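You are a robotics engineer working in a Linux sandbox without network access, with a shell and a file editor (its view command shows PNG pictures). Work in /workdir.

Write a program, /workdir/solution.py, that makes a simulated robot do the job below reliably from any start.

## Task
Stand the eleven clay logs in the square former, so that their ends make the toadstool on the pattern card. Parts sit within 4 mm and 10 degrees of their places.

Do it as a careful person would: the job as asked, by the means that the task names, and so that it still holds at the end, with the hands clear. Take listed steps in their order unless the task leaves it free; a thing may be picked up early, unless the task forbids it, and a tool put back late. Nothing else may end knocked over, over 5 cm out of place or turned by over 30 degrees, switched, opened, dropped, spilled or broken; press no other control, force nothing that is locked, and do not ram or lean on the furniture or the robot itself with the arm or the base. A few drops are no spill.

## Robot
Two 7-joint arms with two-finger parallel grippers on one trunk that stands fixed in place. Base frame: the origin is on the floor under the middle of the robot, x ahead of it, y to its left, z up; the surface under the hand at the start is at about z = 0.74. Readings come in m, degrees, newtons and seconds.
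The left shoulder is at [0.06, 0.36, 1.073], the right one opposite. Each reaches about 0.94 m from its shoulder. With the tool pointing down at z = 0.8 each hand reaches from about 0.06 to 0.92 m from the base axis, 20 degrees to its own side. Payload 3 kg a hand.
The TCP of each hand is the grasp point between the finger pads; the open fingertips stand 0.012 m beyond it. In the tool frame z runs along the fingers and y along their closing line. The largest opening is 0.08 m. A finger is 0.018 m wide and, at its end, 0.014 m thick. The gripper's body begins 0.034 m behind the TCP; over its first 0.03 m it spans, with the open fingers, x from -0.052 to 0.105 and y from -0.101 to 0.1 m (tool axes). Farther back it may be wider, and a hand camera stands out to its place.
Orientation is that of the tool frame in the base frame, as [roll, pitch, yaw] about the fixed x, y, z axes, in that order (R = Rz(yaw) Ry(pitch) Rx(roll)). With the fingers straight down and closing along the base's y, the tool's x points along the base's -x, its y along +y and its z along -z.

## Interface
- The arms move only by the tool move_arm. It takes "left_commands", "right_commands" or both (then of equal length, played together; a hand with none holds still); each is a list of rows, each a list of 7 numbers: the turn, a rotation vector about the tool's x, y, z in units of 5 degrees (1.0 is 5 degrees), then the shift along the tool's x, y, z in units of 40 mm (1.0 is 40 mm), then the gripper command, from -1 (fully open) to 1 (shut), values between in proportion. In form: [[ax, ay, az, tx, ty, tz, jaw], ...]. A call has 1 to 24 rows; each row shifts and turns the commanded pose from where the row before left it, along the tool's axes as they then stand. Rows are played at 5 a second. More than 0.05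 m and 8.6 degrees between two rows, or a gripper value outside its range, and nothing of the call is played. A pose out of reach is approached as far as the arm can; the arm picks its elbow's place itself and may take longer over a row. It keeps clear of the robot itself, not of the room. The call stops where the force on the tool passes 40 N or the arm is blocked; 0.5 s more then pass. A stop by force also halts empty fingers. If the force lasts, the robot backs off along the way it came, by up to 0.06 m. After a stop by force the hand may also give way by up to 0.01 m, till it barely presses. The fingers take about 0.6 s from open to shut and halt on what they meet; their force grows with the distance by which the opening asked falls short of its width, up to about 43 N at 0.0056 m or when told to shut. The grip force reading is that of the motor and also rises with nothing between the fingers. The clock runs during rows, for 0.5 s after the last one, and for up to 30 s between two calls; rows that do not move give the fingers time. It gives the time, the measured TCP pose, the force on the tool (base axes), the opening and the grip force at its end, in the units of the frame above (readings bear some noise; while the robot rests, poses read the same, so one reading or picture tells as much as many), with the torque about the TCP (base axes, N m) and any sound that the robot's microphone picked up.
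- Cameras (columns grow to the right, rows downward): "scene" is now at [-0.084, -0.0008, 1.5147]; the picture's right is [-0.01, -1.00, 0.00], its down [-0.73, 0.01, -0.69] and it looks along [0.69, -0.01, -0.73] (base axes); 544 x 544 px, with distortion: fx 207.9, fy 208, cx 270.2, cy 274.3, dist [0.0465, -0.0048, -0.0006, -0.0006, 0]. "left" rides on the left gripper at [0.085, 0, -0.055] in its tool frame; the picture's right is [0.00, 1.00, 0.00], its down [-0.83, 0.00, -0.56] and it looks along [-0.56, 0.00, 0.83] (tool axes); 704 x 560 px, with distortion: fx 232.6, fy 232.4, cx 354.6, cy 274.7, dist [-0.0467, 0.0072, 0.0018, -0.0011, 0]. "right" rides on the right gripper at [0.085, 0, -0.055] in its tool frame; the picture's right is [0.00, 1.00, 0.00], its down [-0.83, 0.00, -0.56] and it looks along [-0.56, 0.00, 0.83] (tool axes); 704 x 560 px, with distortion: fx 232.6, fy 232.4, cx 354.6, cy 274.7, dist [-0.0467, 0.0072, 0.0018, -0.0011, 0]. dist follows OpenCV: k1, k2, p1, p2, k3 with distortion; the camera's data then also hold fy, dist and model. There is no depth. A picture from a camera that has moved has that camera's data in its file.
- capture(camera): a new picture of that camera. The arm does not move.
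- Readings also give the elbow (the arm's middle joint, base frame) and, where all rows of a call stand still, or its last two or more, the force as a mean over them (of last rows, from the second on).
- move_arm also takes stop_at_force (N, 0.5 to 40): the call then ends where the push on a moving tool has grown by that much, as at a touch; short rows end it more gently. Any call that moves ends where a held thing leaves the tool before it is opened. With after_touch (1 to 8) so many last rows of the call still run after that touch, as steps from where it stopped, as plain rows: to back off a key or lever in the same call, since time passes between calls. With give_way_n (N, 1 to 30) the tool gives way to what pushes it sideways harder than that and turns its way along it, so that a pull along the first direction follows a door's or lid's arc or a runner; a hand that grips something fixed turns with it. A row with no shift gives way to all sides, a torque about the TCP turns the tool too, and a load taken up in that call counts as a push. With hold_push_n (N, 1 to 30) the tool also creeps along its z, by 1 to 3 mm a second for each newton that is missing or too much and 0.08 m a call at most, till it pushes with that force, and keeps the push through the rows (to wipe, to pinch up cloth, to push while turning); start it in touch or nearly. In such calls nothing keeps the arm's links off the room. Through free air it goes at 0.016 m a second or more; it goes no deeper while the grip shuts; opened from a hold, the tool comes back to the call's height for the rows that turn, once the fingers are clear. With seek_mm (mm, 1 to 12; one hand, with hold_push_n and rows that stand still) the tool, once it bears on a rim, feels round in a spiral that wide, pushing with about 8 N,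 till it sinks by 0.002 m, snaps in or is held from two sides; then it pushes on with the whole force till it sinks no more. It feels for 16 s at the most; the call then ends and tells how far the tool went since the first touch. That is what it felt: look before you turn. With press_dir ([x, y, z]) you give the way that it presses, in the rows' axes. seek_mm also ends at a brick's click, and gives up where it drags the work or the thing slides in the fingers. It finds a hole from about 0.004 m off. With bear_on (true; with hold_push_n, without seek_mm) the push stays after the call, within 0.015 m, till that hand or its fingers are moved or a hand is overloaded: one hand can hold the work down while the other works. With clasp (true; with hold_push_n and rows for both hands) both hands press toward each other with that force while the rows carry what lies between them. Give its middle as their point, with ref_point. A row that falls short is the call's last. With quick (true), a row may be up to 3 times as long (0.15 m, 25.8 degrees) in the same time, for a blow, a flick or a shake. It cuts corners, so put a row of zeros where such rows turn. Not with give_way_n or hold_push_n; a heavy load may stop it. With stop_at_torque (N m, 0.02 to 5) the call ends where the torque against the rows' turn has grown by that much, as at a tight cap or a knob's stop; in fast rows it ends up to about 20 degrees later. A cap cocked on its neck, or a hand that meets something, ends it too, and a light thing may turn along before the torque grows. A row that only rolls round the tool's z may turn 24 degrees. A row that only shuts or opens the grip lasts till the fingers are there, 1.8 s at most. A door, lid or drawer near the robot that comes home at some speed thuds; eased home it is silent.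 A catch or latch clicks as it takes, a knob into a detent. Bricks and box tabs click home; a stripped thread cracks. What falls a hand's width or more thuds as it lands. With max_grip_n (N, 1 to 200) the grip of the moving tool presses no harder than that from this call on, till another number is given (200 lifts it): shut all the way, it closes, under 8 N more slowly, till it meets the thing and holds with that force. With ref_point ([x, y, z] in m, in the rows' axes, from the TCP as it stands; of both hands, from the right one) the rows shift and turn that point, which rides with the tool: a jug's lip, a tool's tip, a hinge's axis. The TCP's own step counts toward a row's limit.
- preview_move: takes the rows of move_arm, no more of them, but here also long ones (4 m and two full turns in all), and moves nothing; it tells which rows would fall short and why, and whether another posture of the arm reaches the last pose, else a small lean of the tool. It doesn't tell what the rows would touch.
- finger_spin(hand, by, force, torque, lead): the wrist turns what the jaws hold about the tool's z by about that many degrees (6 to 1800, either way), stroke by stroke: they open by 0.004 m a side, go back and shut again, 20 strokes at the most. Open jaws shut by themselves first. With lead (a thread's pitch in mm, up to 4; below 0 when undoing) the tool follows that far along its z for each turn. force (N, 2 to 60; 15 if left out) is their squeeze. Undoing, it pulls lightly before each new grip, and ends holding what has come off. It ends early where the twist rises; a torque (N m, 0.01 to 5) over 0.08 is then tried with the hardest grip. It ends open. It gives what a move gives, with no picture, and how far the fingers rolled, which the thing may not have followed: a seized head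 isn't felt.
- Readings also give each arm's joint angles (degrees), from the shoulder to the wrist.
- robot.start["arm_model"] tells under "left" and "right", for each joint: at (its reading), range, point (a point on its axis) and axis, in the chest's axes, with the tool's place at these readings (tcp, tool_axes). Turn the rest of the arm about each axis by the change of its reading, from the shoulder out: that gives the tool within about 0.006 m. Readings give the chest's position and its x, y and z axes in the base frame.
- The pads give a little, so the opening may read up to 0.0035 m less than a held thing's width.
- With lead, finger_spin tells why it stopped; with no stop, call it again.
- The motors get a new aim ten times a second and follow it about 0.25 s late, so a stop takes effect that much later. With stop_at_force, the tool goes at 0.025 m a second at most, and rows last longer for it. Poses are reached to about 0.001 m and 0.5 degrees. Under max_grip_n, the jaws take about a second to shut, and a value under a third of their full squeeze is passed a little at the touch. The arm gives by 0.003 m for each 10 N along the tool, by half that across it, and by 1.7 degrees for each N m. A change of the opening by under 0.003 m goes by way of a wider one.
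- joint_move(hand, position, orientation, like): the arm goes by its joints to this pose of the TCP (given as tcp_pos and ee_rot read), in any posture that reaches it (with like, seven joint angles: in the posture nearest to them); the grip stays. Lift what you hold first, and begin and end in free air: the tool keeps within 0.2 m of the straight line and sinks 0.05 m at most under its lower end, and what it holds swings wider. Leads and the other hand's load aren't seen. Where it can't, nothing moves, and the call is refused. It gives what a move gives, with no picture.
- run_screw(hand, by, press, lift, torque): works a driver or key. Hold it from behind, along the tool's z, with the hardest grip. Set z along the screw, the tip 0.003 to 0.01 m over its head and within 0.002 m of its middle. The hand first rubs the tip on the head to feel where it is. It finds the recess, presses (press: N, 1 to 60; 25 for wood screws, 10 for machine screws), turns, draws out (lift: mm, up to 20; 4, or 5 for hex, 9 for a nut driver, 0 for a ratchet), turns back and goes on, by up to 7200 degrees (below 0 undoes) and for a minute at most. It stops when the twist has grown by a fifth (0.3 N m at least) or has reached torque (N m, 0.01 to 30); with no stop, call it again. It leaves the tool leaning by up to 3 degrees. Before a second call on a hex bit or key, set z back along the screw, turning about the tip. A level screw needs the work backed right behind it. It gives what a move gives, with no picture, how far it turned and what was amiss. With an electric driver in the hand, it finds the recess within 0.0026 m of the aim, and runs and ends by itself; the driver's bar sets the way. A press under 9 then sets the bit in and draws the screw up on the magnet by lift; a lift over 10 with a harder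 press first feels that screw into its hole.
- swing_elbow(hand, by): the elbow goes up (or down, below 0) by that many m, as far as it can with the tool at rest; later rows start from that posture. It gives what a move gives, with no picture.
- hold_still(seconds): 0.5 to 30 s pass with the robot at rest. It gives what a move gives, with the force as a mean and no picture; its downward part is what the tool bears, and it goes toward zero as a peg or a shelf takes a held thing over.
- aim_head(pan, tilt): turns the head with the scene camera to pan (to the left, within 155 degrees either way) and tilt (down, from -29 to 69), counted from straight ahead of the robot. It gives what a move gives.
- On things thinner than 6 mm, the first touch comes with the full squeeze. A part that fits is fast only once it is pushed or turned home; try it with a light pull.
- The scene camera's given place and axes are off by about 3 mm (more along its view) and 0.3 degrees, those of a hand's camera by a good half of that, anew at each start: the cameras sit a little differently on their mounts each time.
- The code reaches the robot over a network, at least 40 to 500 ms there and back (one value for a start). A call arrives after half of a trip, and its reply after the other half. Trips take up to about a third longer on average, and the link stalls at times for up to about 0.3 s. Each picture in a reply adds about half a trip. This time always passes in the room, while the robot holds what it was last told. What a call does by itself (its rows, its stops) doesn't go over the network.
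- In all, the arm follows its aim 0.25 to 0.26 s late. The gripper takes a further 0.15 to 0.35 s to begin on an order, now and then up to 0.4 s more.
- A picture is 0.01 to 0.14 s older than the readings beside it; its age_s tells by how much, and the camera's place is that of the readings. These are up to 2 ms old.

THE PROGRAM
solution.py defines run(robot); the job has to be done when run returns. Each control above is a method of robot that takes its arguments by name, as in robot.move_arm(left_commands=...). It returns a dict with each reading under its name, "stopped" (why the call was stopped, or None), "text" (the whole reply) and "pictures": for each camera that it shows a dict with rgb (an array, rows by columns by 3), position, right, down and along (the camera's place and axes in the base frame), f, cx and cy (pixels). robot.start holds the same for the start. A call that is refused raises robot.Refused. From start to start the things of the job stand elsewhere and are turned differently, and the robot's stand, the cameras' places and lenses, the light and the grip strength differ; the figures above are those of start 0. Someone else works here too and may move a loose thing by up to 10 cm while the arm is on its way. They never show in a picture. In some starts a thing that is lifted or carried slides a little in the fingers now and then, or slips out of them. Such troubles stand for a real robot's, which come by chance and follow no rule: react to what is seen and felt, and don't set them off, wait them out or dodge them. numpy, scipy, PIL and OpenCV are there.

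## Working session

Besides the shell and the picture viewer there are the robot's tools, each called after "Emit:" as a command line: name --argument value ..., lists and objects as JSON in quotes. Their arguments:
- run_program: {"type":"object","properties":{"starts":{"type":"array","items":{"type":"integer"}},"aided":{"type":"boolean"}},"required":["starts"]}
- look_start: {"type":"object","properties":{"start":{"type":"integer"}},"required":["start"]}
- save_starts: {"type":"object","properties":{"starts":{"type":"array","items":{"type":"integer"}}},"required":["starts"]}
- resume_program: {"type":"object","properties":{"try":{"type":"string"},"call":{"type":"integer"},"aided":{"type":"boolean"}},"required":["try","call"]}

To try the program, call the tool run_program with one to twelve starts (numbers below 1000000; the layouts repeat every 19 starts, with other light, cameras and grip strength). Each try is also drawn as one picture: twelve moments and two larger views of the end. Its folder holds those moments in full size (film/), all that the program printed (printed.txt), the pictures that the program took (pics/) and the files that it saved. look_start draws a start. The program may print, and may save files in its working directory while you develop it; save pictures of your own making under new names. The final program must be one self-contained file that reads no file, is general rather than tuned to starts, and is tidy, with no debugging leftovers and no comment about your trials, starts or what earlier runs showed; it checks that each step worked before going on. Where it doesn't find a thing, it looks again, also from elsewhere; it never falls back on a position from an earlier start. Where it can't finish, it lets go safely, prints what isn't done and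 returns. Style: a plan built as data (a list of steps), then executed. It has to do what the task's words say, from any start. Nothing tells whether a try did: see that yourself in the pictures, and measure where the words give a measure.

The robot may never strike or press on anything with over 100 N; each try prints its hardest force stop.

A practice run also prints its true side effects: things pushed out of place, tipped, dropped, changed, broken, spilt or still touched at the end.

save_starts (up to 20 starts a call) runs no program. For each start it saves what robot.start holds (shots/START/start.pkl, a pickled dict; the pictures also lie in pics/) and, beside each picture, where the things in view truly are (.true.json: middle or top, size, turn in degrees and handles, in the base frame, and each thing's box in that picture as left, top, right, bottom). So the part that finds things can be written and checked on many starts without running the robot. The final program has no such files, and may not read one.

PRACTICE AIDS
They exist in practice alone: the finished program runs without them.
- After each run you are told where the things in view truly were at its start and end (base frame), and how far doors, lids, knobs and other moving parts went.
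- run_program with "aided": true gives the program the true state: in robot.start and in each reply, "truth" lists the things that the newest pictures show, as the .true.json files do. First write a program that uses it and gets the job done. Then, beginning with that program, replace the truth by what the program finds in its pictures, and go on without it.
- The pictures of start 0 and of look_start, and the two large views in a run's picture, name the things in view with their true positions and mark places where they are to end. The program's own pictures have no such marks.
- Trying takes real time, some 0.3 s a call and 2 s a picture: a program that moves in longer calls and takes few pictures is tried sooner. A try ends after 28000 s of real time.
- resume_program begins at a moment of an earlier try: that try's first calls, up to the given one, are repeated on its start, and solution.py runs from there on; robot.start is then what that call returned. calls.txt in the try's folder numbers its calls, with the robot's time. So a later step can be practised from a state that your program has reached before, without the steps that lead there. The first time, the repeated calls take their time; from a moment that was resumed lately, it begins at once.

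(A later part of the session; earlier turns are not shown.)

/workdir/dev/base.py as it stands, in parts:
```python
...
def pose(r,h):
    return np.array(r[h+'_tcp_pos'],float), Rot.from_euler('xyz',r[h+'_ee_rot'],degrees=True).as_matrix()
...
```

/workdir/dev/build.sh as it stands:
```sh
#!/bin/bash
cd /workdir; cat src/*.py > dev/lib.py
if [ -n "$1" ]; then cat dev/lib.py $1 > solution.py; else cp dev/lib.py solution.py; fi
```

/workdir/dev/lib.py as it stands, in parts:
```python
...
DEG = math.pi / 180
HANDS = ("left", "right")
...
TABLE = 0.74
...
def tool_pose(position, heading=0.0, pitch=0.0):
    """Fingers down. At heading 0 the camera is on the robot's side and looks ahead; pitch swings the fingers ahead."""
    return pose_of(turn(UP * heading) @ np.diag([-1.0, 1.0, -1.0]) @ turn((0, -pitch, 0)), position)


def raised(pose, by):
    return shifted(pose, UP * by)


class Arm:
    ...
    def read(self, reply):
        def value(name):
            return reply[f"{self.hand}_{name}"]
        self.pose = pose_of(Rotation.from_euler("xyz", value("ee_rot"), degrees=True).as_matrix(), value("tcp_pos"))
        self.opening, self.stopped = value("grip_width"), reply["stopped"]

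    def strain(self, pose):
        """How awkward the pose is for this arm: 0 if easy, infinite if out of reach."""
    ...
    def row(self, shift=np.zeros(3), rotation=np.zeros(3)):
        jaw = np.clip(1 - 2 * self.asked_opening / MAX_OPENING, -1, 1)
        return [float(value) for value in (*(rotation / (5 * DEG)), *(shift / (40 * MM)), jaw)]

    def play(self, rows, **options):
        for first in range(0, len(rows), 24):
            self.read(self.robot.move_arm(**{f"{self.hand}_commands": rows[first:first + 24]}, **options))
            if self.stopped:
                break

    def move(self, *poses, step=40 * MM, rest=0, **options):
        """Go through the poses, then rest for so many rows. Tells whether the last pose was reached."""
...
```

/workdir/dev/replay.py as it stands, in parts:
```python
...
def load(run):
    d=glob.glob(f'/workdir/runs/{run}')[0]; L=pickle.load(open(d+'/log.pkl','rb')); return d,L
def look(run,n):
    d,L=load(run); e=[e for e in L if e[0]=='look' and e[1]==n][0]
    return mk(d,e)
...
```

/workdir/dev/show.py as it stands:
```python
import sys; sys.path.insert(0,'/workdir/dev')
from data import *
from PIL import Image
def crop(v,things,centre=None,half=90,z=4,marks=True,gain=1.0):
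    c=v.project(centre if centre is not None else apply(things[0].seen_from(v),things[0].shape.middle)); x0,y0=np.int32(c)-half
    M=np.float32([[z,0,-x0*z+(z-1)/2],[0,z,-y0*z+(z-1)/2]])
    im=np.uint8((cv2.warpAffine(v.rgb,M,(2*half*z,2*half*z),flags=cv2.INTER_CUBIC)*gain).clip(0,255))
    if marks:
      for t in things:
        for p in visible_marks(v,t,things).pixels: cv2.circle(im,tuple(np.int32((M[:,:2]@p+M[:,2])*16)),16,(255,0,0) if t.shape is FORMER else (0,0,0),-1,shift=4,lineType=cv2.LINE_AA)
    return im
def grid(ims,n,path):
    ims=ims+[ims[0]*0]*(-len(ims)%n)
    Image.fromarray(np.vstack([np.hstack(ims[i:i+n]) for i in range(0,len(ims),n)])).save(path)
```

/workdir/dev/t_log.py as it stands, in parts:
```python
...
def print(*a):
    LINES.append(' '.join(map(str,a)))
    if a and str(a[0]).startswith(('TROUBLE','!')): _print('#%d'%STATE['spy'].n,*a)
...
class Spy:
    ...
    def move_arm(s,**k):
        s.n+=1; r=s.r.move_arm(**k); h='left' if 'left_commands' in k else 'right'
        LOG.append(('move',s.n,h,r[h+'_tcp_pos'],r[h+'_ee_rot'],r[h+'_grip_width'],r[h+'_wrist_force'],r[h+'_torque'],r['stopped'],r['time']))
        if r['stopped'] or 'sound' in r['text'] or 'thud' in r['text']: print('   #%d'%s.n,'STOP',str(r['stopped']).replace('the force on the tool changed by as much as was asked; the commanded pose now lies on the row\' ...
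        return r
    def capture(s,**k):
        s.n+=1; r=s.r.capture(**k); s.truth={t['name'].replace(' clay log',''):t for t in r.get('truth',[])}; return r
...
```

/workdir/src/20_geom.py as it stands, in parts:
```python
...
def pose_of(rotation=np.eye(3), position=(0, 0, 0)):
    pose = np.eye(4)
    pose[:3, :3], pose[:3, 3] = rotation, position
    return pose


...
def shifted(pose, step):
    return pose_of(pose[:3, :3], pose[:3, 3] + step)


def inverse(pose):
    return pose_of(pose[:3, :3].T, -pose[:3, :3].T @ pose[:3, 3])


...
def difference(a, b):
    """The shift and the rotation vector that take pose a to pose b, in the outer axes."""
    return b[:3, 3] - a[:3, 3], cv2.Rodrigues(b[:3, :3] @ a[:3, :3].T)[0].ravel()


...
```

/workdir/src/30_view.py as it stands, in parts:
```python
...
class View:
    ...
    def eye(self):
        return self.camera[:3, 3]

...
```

```bash
cd /workdir && export OMP_NUM_THREADS=1 && python - <<'E'
import sys; sys.path.insert(0,'dev')
from replay import *
d,L=load('013_start47')
for e in L:
    if 219<=e[1]<=236 and e[0]=='move': print(e[1:7],e[8] and 'stop',e[9])
d,L=load('014_start46')
for e in L:
    if 61<=e[1]<=71 and e[0]=='move': print(e[1:8],e[8] and 'stop',e[9])
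v=look('014_start46',63); w=look('014_start46',71); print(w.truth['cream'])
grid([crop(v,[v.held],half=110,z=3),crop(w,[w.former],half=110,z=3,marks=False)],2,'v/a.png')
E
cat > dev/t_track.py <<'E'

def run(robot):
    r=robot.start
    for k in r:
        if 'joint' in k or 'elbow' in k: print(k,r[k])
    h='right'
    def P(r): return pose_of(Rotation.from_euler("xyz", r[h+"_ee_rot"], degrees=True).as_matrix(), r[h+"_tcp_pos"])
    p0=P(r); R=p0[:3,:3]; cmd=np.zeros(3)
    def go(d,n=1,rest=1,**k):
        nonlocal cmd
        d=np.array(d,float); cmd=cmd+d
        r=robot.move_arm(right_commands=[[0,0,0,*map(float,R.T@d/40/n),1]]*n+[[0,0,0,0,0,0,1]]*rest,**k)
        e=difference(p0,P(r)); print(d,'err',np.round(e[0]*1e3-cmd,1),np.round(e[1]/DEG,1),r['right_joint angles'],r['stopped'])
    go((0,0,0)); go((0,0,0),rest=10)
    go((0,0,15),3)
    for d in [(5,0,0),(-5,0,0),(-2,0,0),(2,0,0),(0,5,0),(0,-5,0),(0,-2,0),(0,2,0),(0,0,5),(0,0,-5),(0,0,-2),(1,1,0),(1,1,0),(1,1,0),(-1,-1,0),(-1,-1,0),(-1,-1,0),(-1,-1,0)]: go(d)
    go((0,0,0),rest=10)
E
dev/build.sh dev/t_track.py
```

```text
(220, 'right', [0.7157, -0.2196, 0.7854], [-180.0, -0.3, -121.5], 0.0283, [-0.4, -0.2, -0.3]) None 583.4
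(221, 'right', [0.7167, -0.2197, 0.7855], [-179.9, 0.4, -121.5], 0.0283, [-0.3, 0.0, -0.2]) None 585.2
(222, 'right', [0.7167, -0.2198, 0.7855], [180.0, -0.4, -121.5], 0.0283, [-0.8, -0.5, -0.2]) None 587.1
(223, 'right', [0.7167, -0.2197, 0.7856], [180.0, -0.3, -121.5], 0.0142, [-0.7, 0.7, 0.2]) None 589.4
(224, 'right', [0.6896, 0.0821, 0.8403], [179.9, 0.0, -69.5], 0.0141, [-0.3, 0.3, -0.7]) None 593.7
(226, 'right', [0.7028, 0.0838, 0.8249], [179.3, 0.1, -70.3], 0.0141, [-2.2, 0.1, 0.0]) None 599.7
(228, 'right', [0.701, 0.0846, 0.8191], [179.8, -0.1, -70.3], 0.0141, [-0.2, -0.2, 0.6]) None 603.3
(229, 'right', [0.6987, 0.0845, 0.8212], [179.8, -0.1, -70.3], 0.0141, [-0.5, 0.2, 0.2]) None 605.2
(230, 'right', [0.6986, 0.0854, 0.8202], [179.8, -0.1, -70.3], 0.0141, [-0.3, -0.3, 0.6]) None 607.1
(231, 'right', [0.6988, 0.0848, 0.8126], [179.8, -0.1, -70.3], 0.0141, [-0.6, -0.2, -0.7]) None 610.0
(232, 'right', [0.6979, 0.0852, 0.8024], [179.8, 0.0, -70.3], 0.0141, [-0.4, -0.6, 1.3]) None 613.0
(233, 'right', [0.6979, 0.0852, 0.8024], [179.8, 0.0, -70.8], 0.0212, [-0.9, 1.2, -0.3]) None 615.0
(234, 'right', [0.6975, 0.0857, 0.824], [179.8, -0.1, -70.8], 0.0212, [0.1, -0.9, 0.4]) None 616.9
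(235, 'right', [0.6983, 0.0864, 0.8383], [180.0, 0.0, -70.8], 0.0802, [-0.2, 0.5, 0.3]) None 619.4
(62, 'left', [0.6852, 0.1704, 0.8229], [179.7, -0.1, 57.6], 0.0159, [0.1, -0.1, -0.3], [0.01, 0.02, -0.01]) None 147.5
(64, 'left', [0.6863, 0.1694, 0.8217], [-179.6, -0.2, 56.2], 0.0159, [-0.1, -0.4, -1.2], [0.02, 0.0, 0.04]) None 149.3
(65, 'left', [0.6863, 0.1695, 0.8218], [179.7, -0.1, 56.2], 0.0159, [0.2, 0.7, -1.3], [-0.04, -0.03, 0.01]) None 150.6
(66, 'left', [0.6869, 0.1686, 0.8154], [179.7, -0.1, 56.2], 0.0159, [0.0, 0.5, 0.3], [0.01, -0.04, 0.0]) None 152.6
(67, 'left', [0.6869, 0.1697, 0.8033], [179.7, -0.1, 56.2], 0.0159, [0.2, -0.4, 0.5], [0.0, -0.01, 0.02]) None 154.8
(68, 'left', [0.6868, 0.1697, 0.8033], [179.7, -0.1, 56.2], 0.023, [-0.1, 0.5, 0.7], [0.02, -0.01, -0.03]) None 156.2
(69, 'left', [0.6864, 0.17, 0.8221], [179.7, -0.1, 56.2], 0.023, [-0.8, 0.1, -1.2], [0.01, 0.01, 0.0]) None 157.2
(70, 'left', [0.6854, 0.169, 0.8379], [179.6, -0.1, 56.3], 0.08, [0.3, 0.9, 0.6], [0.0, 0.01, 0.01]) None 159.0
{'name': 'cream clay log', 'centre': [0.678, 0.153, 0.769], 'size': [0.021, 0.017, 0.04], 'yaw': -125.0, 'tilt': 55, 'foot_top_z': [0.749, 0.789]}
```

Emit:
resume_program --try "013_start47" --call 224 --aided true

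```text
start 47: the program ran to its end; ended at 618 s after 22 calls; force stops 0; side effects: cane sky corner is still touched; picture: runs/015_start47/film.png
truly, at the start (base frame, m): square cane former middle [0.738, 0.1, 0.756], turned -114.0 degrees; dark green clay log middle [0.503, -0.25, 0.76], turned -166.0 degrees; light green clay log middle [0.597, 0.179, 0.76], turned 148.0 degrees; small blue clay log middle [0.778, -0.027, 0.76], turned 140.0 degrees; cream clay log middle [0.665, -0.158, 0.76], turned 43.0 degrees; large blue clay log middle [0.673, -0.27, 0.76], turned -141.0 degrees; brown clay log middle [0.466, -0.062, 0.76], turned 83.0 degrees; small red clay log middle [0.603, 0.012, 0.76], turned -114.0 degrees; large red clay log middle [0.546, -0.001, 0.76], turned 69.0 degrees; medium red clay log middle [0.677, -0.096, 0.76], turned -63.0 degrees; yellow clay log middle [0.479, 0.085, 0.76], turned 133.0 degrees; curved blue clay log middle [0.725, -0.224, 0.76], turned 103.0 degrees; tiny purple toadstool middle [0.469, 0.362, 0.758], turned -90.0 degrees; baking pin middle [0.622, -0.385, 0.818], turned -90.0 degrees; stone well middle [0.537, 0.36, 0.75], turned -90.0 degrees; baking pin middle [0.672, -0.385, 0.818], turned -90.0 degrees
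truly, at the end (base frame, m): square cane former middle [0.738, 0.1, 0.756], turned -114.0 degrees; dark green clay log middle [0.762, 0.122, 0.77], turned 156.0 degrees; light green clay log middle [0.733, 0.135, 0.77], turned 156.0 degrees; small blue clay log middle [0.763, 0.099, 0.77], turned 156.0 degrees; cream clay log middle [0.748, 0.112, 0.77], turned 155.0 degrees; large blue clay log middle [0.722, 0.117, 0.77], turned 156.0 degrees; brown clay log middle [0.736, 0.101, 0.77], turned 158.0 degrees; small red clay log middle [0.755, 0.074, 0.77], turned 155.0 degrees; large red clay log middle [0.73, 0.082, 0.77], turned 158.0 degrees; medium red clay log middle [0.71, 0.091, 0.77], turned 158.0 degrees; yellow clay log middle [0.75, 0.07, 0.77], turned 155.0 degrees; curved blue clay log middle [0.7, 0.085, 0.829], turned 156.0 degrees; pattern card middle [0.926, -0.005, 0.873], turned -90.0 degrees; tiny orange toadstool middle [0.432, 0.497, 0.758], turned -90.0 degrees; tiny yellow toadstool middle [0.482, 0.427, 0.758], turned -90.0 degrees; tiny purple toadstool middle [0.469, 0.362, 0.758], turned -90.0 degrees
left_joint angles [-14.0, -26.9, -4.4, 153.9, -3.1, 52.6, -15.5]
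left_elbow [-0.0087, 0.3491, 1.3935]
right_joint angles [36.3, 57.3, -1.8, 63.9, 1.6, 59.0, -76.2]
right_elbow [0.3118, -0.1773, 1.1743]
right joints allow a turn about the tool's z of [210.0, -140.0]
[0. 0. 0.] err [0. 0. 0.] [0. 0. 0.] [36.3, 57.3, -1.8, 63.9, 1.6, 59.0, -76.2] None
[0. 0. 0.] err [0. 0. 0.] [0. 0. 0.] [36.3, 57.3, -1.8, 63.9, 1.6, 59.0, -76.2] None
[ 0.  0. 15.] err [3.5 0.2 3.5] [0. 0. 0.] [36.1, 56.5, -1.7, 62.6, 1.5, 61.1, -76.2] None
[5. 0. 0.] err [3.6 0.  2.4] [-0.1 -0.   0. ] [35.8, 57.8, -1.7, 60.5, 1.5, 62.0, -76.4] None
[-5.  0.  0.] err [4.4 0.4 3.8] [0. 0. 0.] [36.0, 56.7, -1.6, 62.3, 1.4, 61.3, -76.2] None
[-2.  0.  0.] err [4.3 0.4 3.7] [0. 0. 0.] [36.1, 56.2, -1.6, 63.2, 1.4, 60.9, -76.2] None
[2. 0. 0.] err [4.  0.3 2.5] [0. 0. 0.] [36.0, 56.7, -1.6, 62.4, 1.4, 61.1, -76.2] None
[0. 5. 0.] err [3.6 0.4 3.4] [0. 0. 0.] [36.3, 57.4, -1.5, 61.0, 1.4, 61.8, -75.8] None
[ 0. -5.  0.] err [4.  0.7 3.3] [0. 0. 0.] [36.0, 56.7, -1.5, 62.3, 1.4, 61.2, -76.1] None
[ 0. -2.  0.] err [4.2 1.  3.2] [0. 0. 0.] [35.9, 56.4, -1.5, 62.8, 1.4, 61.0, -76.3] None
[0. 2. 0.] err [3.9 0.1 3.2] [0. 0. 0.] [36.0, 56.6, -1.5, 62.6, 1.3, 61.1, -76.2] None
[0. 0. 5.] err [3.6 0.6 2.9] [-0.  -0.  -0.1] [36.0, 56.2, -1.5, 62.5, 1.3, 61.6, -76.1] None
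[ 0.  0. -5.] err [3.7 0.9 3.4] [0. 0. 0.] [36.0, 56.6, -1.4, 62.5, 1.3, 61.2, -76.1] None
[ 0.  0. -2.] err [4.3 1.2 2.9] [0. 0. 0.] [35.9, 57.0, -1.4, 62.1, 1.3, 61.1, -76.1] None
[1. 1. 0.] err [4.2 0.3 2.5] [0. 0. 0.] [35.9, 57.3, -1.4, 61.6, 1.3, 61.4, -76.1] None
[1. 1. 0.] err [4.2 0.3 2.8] [0. 0. 0.] [35.9, 57.7, -1.4, 60.9, 1.2, 61.7, -76.1] None
[1. 1. 0.] err [3.8 1.5 2.8] [0. 0. 0.] [36.0, 58.2, -1.4, 59.8, 1.2, 62.1, -76.0] None
[-1. -1.  0.] err [3.5 0.6 2.6] [0. 0. 0.] [36.0, 57.5, -1.4, 61.2, 1.2, 61.5, -76.0] None
[-1. -1.  0.] err [ 3.8 -0.3  2.5] [0. 0. 0.] [35.9, 57.0, -1.4, 62.2, 1.2, 61.0, -76.1] None
[-1. -1.  0.] err [3.6 0.5 2.6] [0. 0. 0.] [35.9, 56.8, -1.4, 62.6, 1.2, 60.9, -76.1] None
[-1. -1.  0.] err [ 3.5 -0.2  2.1] [0. 0. 0.] [35.9, 56.3, -1.4, 63.5, 1.2, 60.4, -76.1] None
[0. 0. 0.] err [ 3.4 -0.2  2. ] [0. 0. 0.] [35.9, 56.3, -1.4, 63.5, 1.2, 60.4, -76.1] None
```

View /workdir/v/a.png

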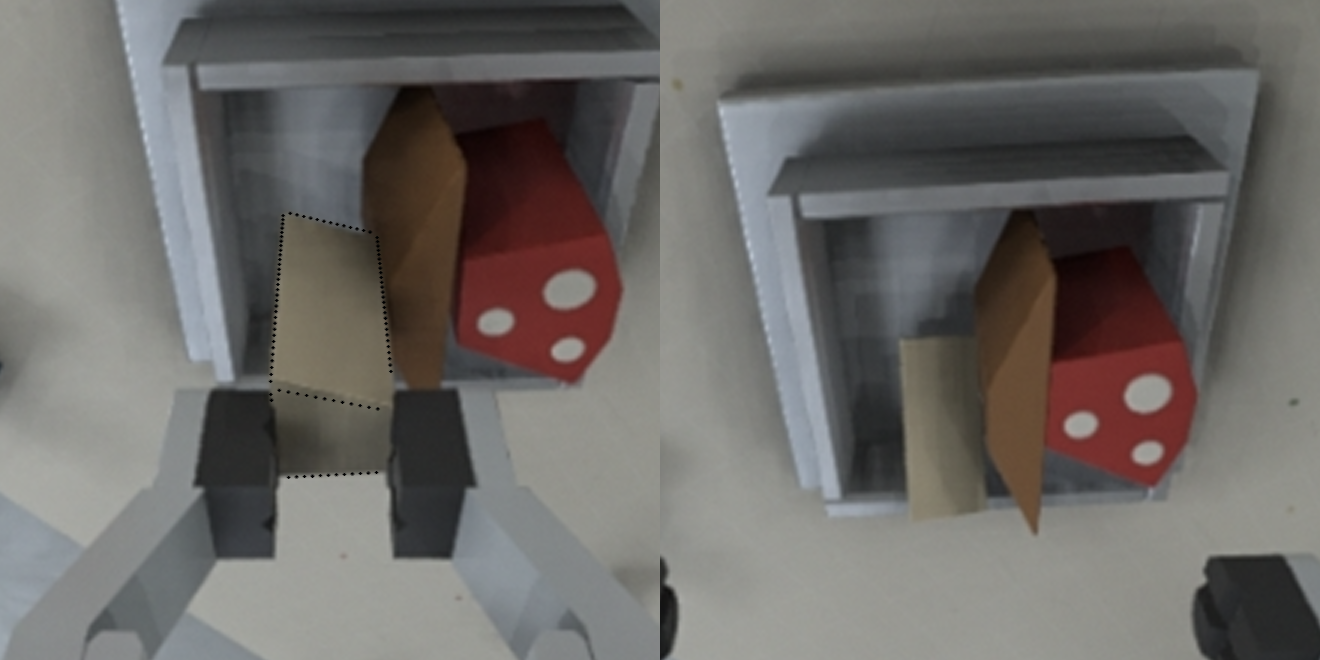

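```bash
cd /workdir && cat > dev/t_track.py <<'E'

def run(robot):
    rng=np.random.default_rng(1)
    arms=[Arm(robot,h) for h in HANDS]
    L,R=arms
    def E(arm,cmd):
        e=difference(cmd,arm.pose); return np.r_[e[0]*1e3,np.linalg.norm(e[1])/DEG]
    def mv(arm,poses,step,rest,**k):
        course=arm.course(arm.aim,poses,step)
        arm.play([arm.row(*difference(np.eye(4),inverse(a)@b)) for a,b in zip(course,course[1:])]+[arm.row()]*rest,**k); arm.aim=poses[-1]
    np.set_printoptions(precision=1,suppress=True,linewidth=200)
    mv(L,[tool_pose((0.42,0.48,1.02))],0.04,1)
    out={}
    for g,(x,y,h) in enumerate([(0.69,0.08,110),(0.6,-0.1,0),(0.74,-0.05,-40),(0.45,0.0,60),(0.78,-0.2,20)]):
        goal=tool_pose((x,y,0.90),h*DEG)
        for mode in range(3):
            a=rng.uniform(0,6.3); src=tool_pose((0.6+0.08*math.cos(a),-0.2+0.08*math.sin(a),0.91),rng.uniform(-60,90)*DEG)
            mv(R,[src],0.04,0)
            if mode==0: mv(R,[raised(goal,0.008),goal],0.04,3)
            if mode==1: mv(R,[raised(goal,0.008),raised(goal,0.006),raised(goal,0.004),raised(goal,0.002),goal],0.04,1)
            if mode==2: mv(R,[raised(goal,0.008),goal],0.025,3)
            e=[E(R,R.aim)]
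            mv(R,[raised(goal,-0.02)],0.003,1,stop_at_force=3); e.append(E(R,R.aim))
            mv(R,[shifted(R.aim,(0.003,0.003,0))],0.002,1,stop_at_force=3); e.append(E(R,R.aim))
            mv(R,[raised(R.aim,-0.007)],0.0012,1,stop_at_force=3); e.append(E(R,R.aim))
            print(g,mode,'%.1f'%R.strain(goal),*e)
E
dev/build.sh dev/t_track.py
```

```text
(no output)
```

Emit:
run_program --starts '[47]' --aided true

```text
start 47: the program ran to its end; ended at 178 s after 76 calls; force stops 0; side effects: none; picture: runs/016_start47/film.png
truly, at the start (base frame, m): square cane former middle [0.738, 0.1, 0.756], turned -114.0 degrees; dark green clay log middle [0.503, -0.25, 0.76], turned -166.0 degrees; light green clay log middle [0.597, 0.179, 0.76], turned 148.0 degrees; small blue clay log middle [0.778, -0.027, 0.76], turned 140.0 degrees; cream clay log middle [0.665, -0.158, 0.76], turned 43.0 degrees; large blue clay log middle [0.673, -0.27, 0.76], turned -141.0 degrees; brown clay log middle [0.466, -0.062, 0.76], turned 83.0 degrees; small red clay log middle [0.603, 0.012, 0.76], turned -114.0 degrees; large red clay log middle [0.546, -0.001, 0.76], turned 69.0 degrees; medium red clay log middle [0.677, -0.096, 0.76], turned -63.0 degrees; yellow clay log middle [0.479, 0.085, 0.76], turned 133.0 degrees; curved blue clay log middle [0.725, -0.224, 0.76], turned 103.0 degrees; tiny purple toadstool middle [0.469, 0.362, 0.758], turned -90.0 degrees; baking pin middle [0.622, -0.385, 0.818], turned -90.0 degrees; stone well middle [0.537, 0.36, 0.75], turned -90.0 degrees; baking pin middle [0.672, -0.385, 0.818], turned -90.0 degrees
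truly, at the end (base frame, m): square cane former middle [0.738, 0.1, 0.756], turned -114.0 degrees; dark green clay log middle [0.503, -0.25, 0.76], turned -166.0 degrees; light green clay log middle [0.597, 0.179, 0.76], turned 148.0 degrees; small blue clay log middle [0.778, -0.027, 0.76], turned 140.0 degrees; cream clay log middle [0.665, -0.158, 0.76], turned 43.0 degrees; large blue clay log middle [0.673, -0.27, 0.76], turned -141.0 degrees; brown clay log middle [0.466, -0.062, 0.76], turned 83.0 degrees; small red clay log middle [0.603, 0.012, 0.76], turned -114.0 degrees; large red clay log middle [0.546, -0.001, 0.76], turned 69.0 degrees; medium red clay log middle [0.677, -0.096, 0.76], turned -63.0 degrees; yellow clay log middle [0.479, 0.085, 0.76], turned 133.0 degrees; curved blue clay log middle [0.725, -0.224, 0.76], turned 103.0 degrees; baking pin middle [0.722, -0.385, 0.818], turned -90.0 degrees; baking pin middle [0.672, -0.385, 0.818], turned -90.0 degrees; pattern card middle [0.926, -0.005, 0.873], turned -90.0 degrees; drilled pin block middle [0.672, -0.385, 0.754], turned -90.0 degrees
0 0 0.5 [-1.3 -0.2 -1.9  0.1] [-0.2 -0.5 -0.8  0.1] [-0.1 -0.8 -1.8  0.1] [ 0.3 -0.1 -1.5  0.1]
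0 1 0.5 [ 0.  -0.4 -0.4  0.1] [-0.2  0.5 -0.1  0.1] [-1.2  1.  -1.   0.1] [ 0.  -0.1 -1.8  0.1]
0 2 0.5 [ 0.1  0.1 -2.1  0.2] [-0.7 -0.1 -1.4  0.2] [ 0.2 -0.4 -1.4  0.2] [ 0.   0.9 -1.3  0.2]
1 0 0.0 [-0.1  0.1 -2.1  0.2] [-0.7  0.5 -2.3  0.2] [-0.9  0.4 -3.2  0.2] [ 0.   0.3 -2.3  0.2]
1 1 0.0 [-0.3  0.3 -2.1  0.1] [-0.8 -0.3 -1.4  0.1] [-0.4 -0.1 -3.6  0.1] [-0.6  1.  -2.9  0.1]
1 2 0.0 [-0.1  0.3 -2.2  0.1] [ 1.2  0.5 -1.8  0.1] [-0.4 -0.8 -2.8  0.1] [ 0.8 -0.2 -3.5  0.1]
2 0 0.0 [ 0.2  0.7 -3.1  0.2] [ 0.3  0.  -4.1  0.2] [-0.1 -0.2 -4.9  0.2] [ 0.1 -0.5 -5.3  0.2]
2 1 0.0 [-0.6  1.9 -5.3  0.2] [ 0.3  0.8 -5.3  0.2] [-0.8  1.2 -5.4  0.2] [-0.5  0.1 -6.1  0.2]
2 2 0.0 [-1.3  0.6 -6.8  0.2] [-0.6  1.4 -5.7  0.2] [-0.8  1.1 -6.   0.1] [-0.4 -0.1 -5.1  0.2]
3 0 0.0 [ 1.4  1.2 -6.   0.2] [-1.6  1.7 -6.3  0.2] [-0.9  1.  -6.3  0.2] [-0.9  1.6 -5.   0.2]
3 1 0.0 [ 0.4  0.6 -6.9  0.2] [-0.9  1.8 -7.2  0.2] [-0.7  1.5 -6.9  0.2] [-0.8  1.1 -7.1  0.2]
3 2 0.0 [-2.  -0.2 -6.4  0.2] [-1.9  0.9 -5.6  0.2] [-1.2 -0.1 -6.8  0.2] [-1.   0.7 -5.7  0.2]
4 0 0.0 [-1.8 -0.2 -8.1  0.3] [-0.3  0.7 -7.9  0.2] [ 0.4  0.5 -6.6  0.2] [ 0.3  0.2 -7.   0.2]
4 1 0.0 [ 0.   1.  -7.4  0.1] [ 0.3 -0.1 -8.1  0.1] [-0.2 -0.3 -8.8  0.1] [ 1.1  1.3 -7.5  0.1]
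4 2 0.0 [ 1.1  1.4 -7.9  0.3] [-0.8  1.3 -8.2  0.3] [ 0.1  1.2 -8.3  0.3] [ 0.2  1.4 -8.5  0.2]
```

```bash
cd /workdir && cat > dev/t_shape.py <<'E'

def run(robot):
    L,R=[Arm(robot,h) for h in HANDS]
    print(robot.start['arm_model']['right']['range'])
    L.move(tool_pose((0.42,0.48,1.02)))
    last={}
    mv=robot.move_arm
    for heading,pitches in ((90,(20,28,35,42,50)),(-90,(-35,-45,-52,-60,-68,-76))):
        R.move(tool_pose((0.49,-0.1,0.95),heading*DEG))
        R.asked_opening=0.03
        for p in pitches:
            top=tool_pose((0.49,-0.1,0.83),heading*DEG,p*DEG)
            if not R.move(top,rest=2,stop_at_force=6): print('no',p,R.stopped,R.pose[:3,3]); continue
            R.move(raised(top,-0.09),step=0.004,stop_at_force=3)
            r=robot.hold_still(seconds=0.5); R.read(r)
            print(heading,p,'z %.1f'%((R.pose[2,3]-TABLE)*1e3),r['right_wrist_force'],r['right_torque'],r['right_joint angles'],r['right_elbow'])
            if p in (-68,42): robot.capture(camera='scene')
            R.aim=R.pose; R.move(raised(R.aim,0.83-R.aim[2,3]))
        R.move(raised(R.aim,0.1))
E
dev/build.sh dev/t_shape.py
```

```text
(no output)
```

Emit:
run_program --starts '[53]' --aided true

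```text
start 53: the program ran to its end; ended at 63 s after 32 calls; force stops 0; side effects: none; picture: runs/017_start53/film.png
truly, at the start (base frame, m): square cane former middle [0.749, 0.053, 0.756], turned -20.0 degrees; dark green clay log middle [0.547, 0.026, 0.76], turned 176.0 degrees; light green clay log middle [0.679, 0.225, 0.76], turned -22.0 degrees; small blue clay log middle [0.606, 0.186, 0.76], turned -65.0 degrees; cream clay log middle [0.754, -0.073, 0.76], turned -94.0 degrees; large blue clay log middle [0.884, -0.024, 0.76], turned -59.0 degrees; brown clay log middle [0.871, 0.184, 0.76], turned 117.0 degrees; small red clay log middle [0.73, 0.235, 0.76], turned 110.0 degrees; large red clay log middle [0.768, -0.182, 0.76], turned 101.0 degrees; medium red clay log middle [0.815, -0.094, 0.76], turned -40.0 degrees; yellow clay log middle [0.681, -0.093, 0.76], turned -63.0 degrees; curved blue clay log middle [0.771, -0.29, 0.76], turned 143.0 degrees; baking pin middle [0.722, -0.385, 0.818], turned -90.0 degrees; baking pin middle [0.772, -0.385, 0.818], turned -90.0 degrees; tiny purple toadstool middle [0.569, 0.362, 0.758], turned -90.0 degrees; drilled pin block middle [0.772, -0.385, 0.754], turned -90.0 degrees
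truly, at the end (base frame, m): square cane former middle [0.749, 0.053, 0.756], turned -20.0 degrees; dark green clay log middle [0.547, 0.026, 0.76], turned 176.0 degrees; light green clay log middle [0.679, 0.225, 0.76], turned -22.0 degrees; small blue clay log middle [0.606, 0.186, 0.76], turned -65.0 degrees; cream clay log middle [0.754, -0.073, 0.76], turned -94.0 degrees; large blue clay log middle [0.884, -0.024, 0.76], turned -59.0 degrees; brown clay log middle [0.871, 0.184, 0.76], turned 117.0 degrees; small red clay log middle [0.73, 0.235, 0.76], turned 110.0 degrees; large red clay log middle [0.768, -0.182, 0.76], turned 101.0 degrees; medium red clay log middle [0.815, -0.094, 0.76], turned -40.0 degrees; yellow clay log middle [0.681, -0.093, 0.76], turned -63.0 degrees; curved blue clay log middle [0.771, -0.29, 0.76], turned 143.0 degrees; tiny orange toadstool middle [0.532, 0.497, 0.758], turned -90.0 degrees; tiny yellow toadstool middle [0.582, 0.427, 0.758], turned -90.0 degrees; tiny purple toadstool middle [0.569, 0.362, 0.758], turned -90.0 degrees; orange snail middle [0.646, 0.434, 0.756], turned -70.0 degrees
[[-164.0, 164.0], [-99.0, 99.0], [-164.0, 164.0], [6.0, 174.0], [-164.0, 164.0], [-33.0, 179.0], [-209.0, 119.0]]
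90 20 z 14.6 [1.1, -0.3, 0.2] [0.02, 0.02, -0.02] [0.7, 33.6, 28.9, 137.0, 31.2, 5.2, -96.8] [0.2939, -0.3167, 1.2939]
90 28 z 15.1 [0.3, -0.8, -0.4] [0.03, 0.01, 0.03] [-12.0, 38.4, 40.5, 136.5, 44.1, 3.3, -114.0] [0.3111, -0.3561, 1.2814]
90 35 z 15.2 [-0.5, -0.1, 0.2] [0.02, -0.01, 0.03] [-21.6, 43.7, 48.1, 135.5, 52.5, 3.5, -127.5] [0.3207, -0.3976, 1.2627]
90 42 z 26.9 [-0.3, -1.0, 1.2] [-0.08, 0.03, 0.02] [-30.7, 47.7, 54.8, 136.2, 56.7, 4.5, -136.4] [0.3241, -0.4384, 1.2505]
90 50 z 41.7 [0.4, 0.0, 0.1] [-0.01, -0.02, -0.01] [-37.9, 50.7, 58.4, 136.3, 58.5, 10.1, -142.2] [0.3195, -0.4698, 1.2393]
no -35 None [ 0.4887 -0.1012  0.9381]
no -45 None [ 0.4884 -0.1022  0.9363]
no -52 None [ 0.4888 -0.1028  0.934 ]
no -60 None [ 0.4877 -0.1033  0.9324]
no -68 None [ 0.4876 -0.1039  0.9303]
no -76 None [ 0.4867 -0.1041  0.9284]
```

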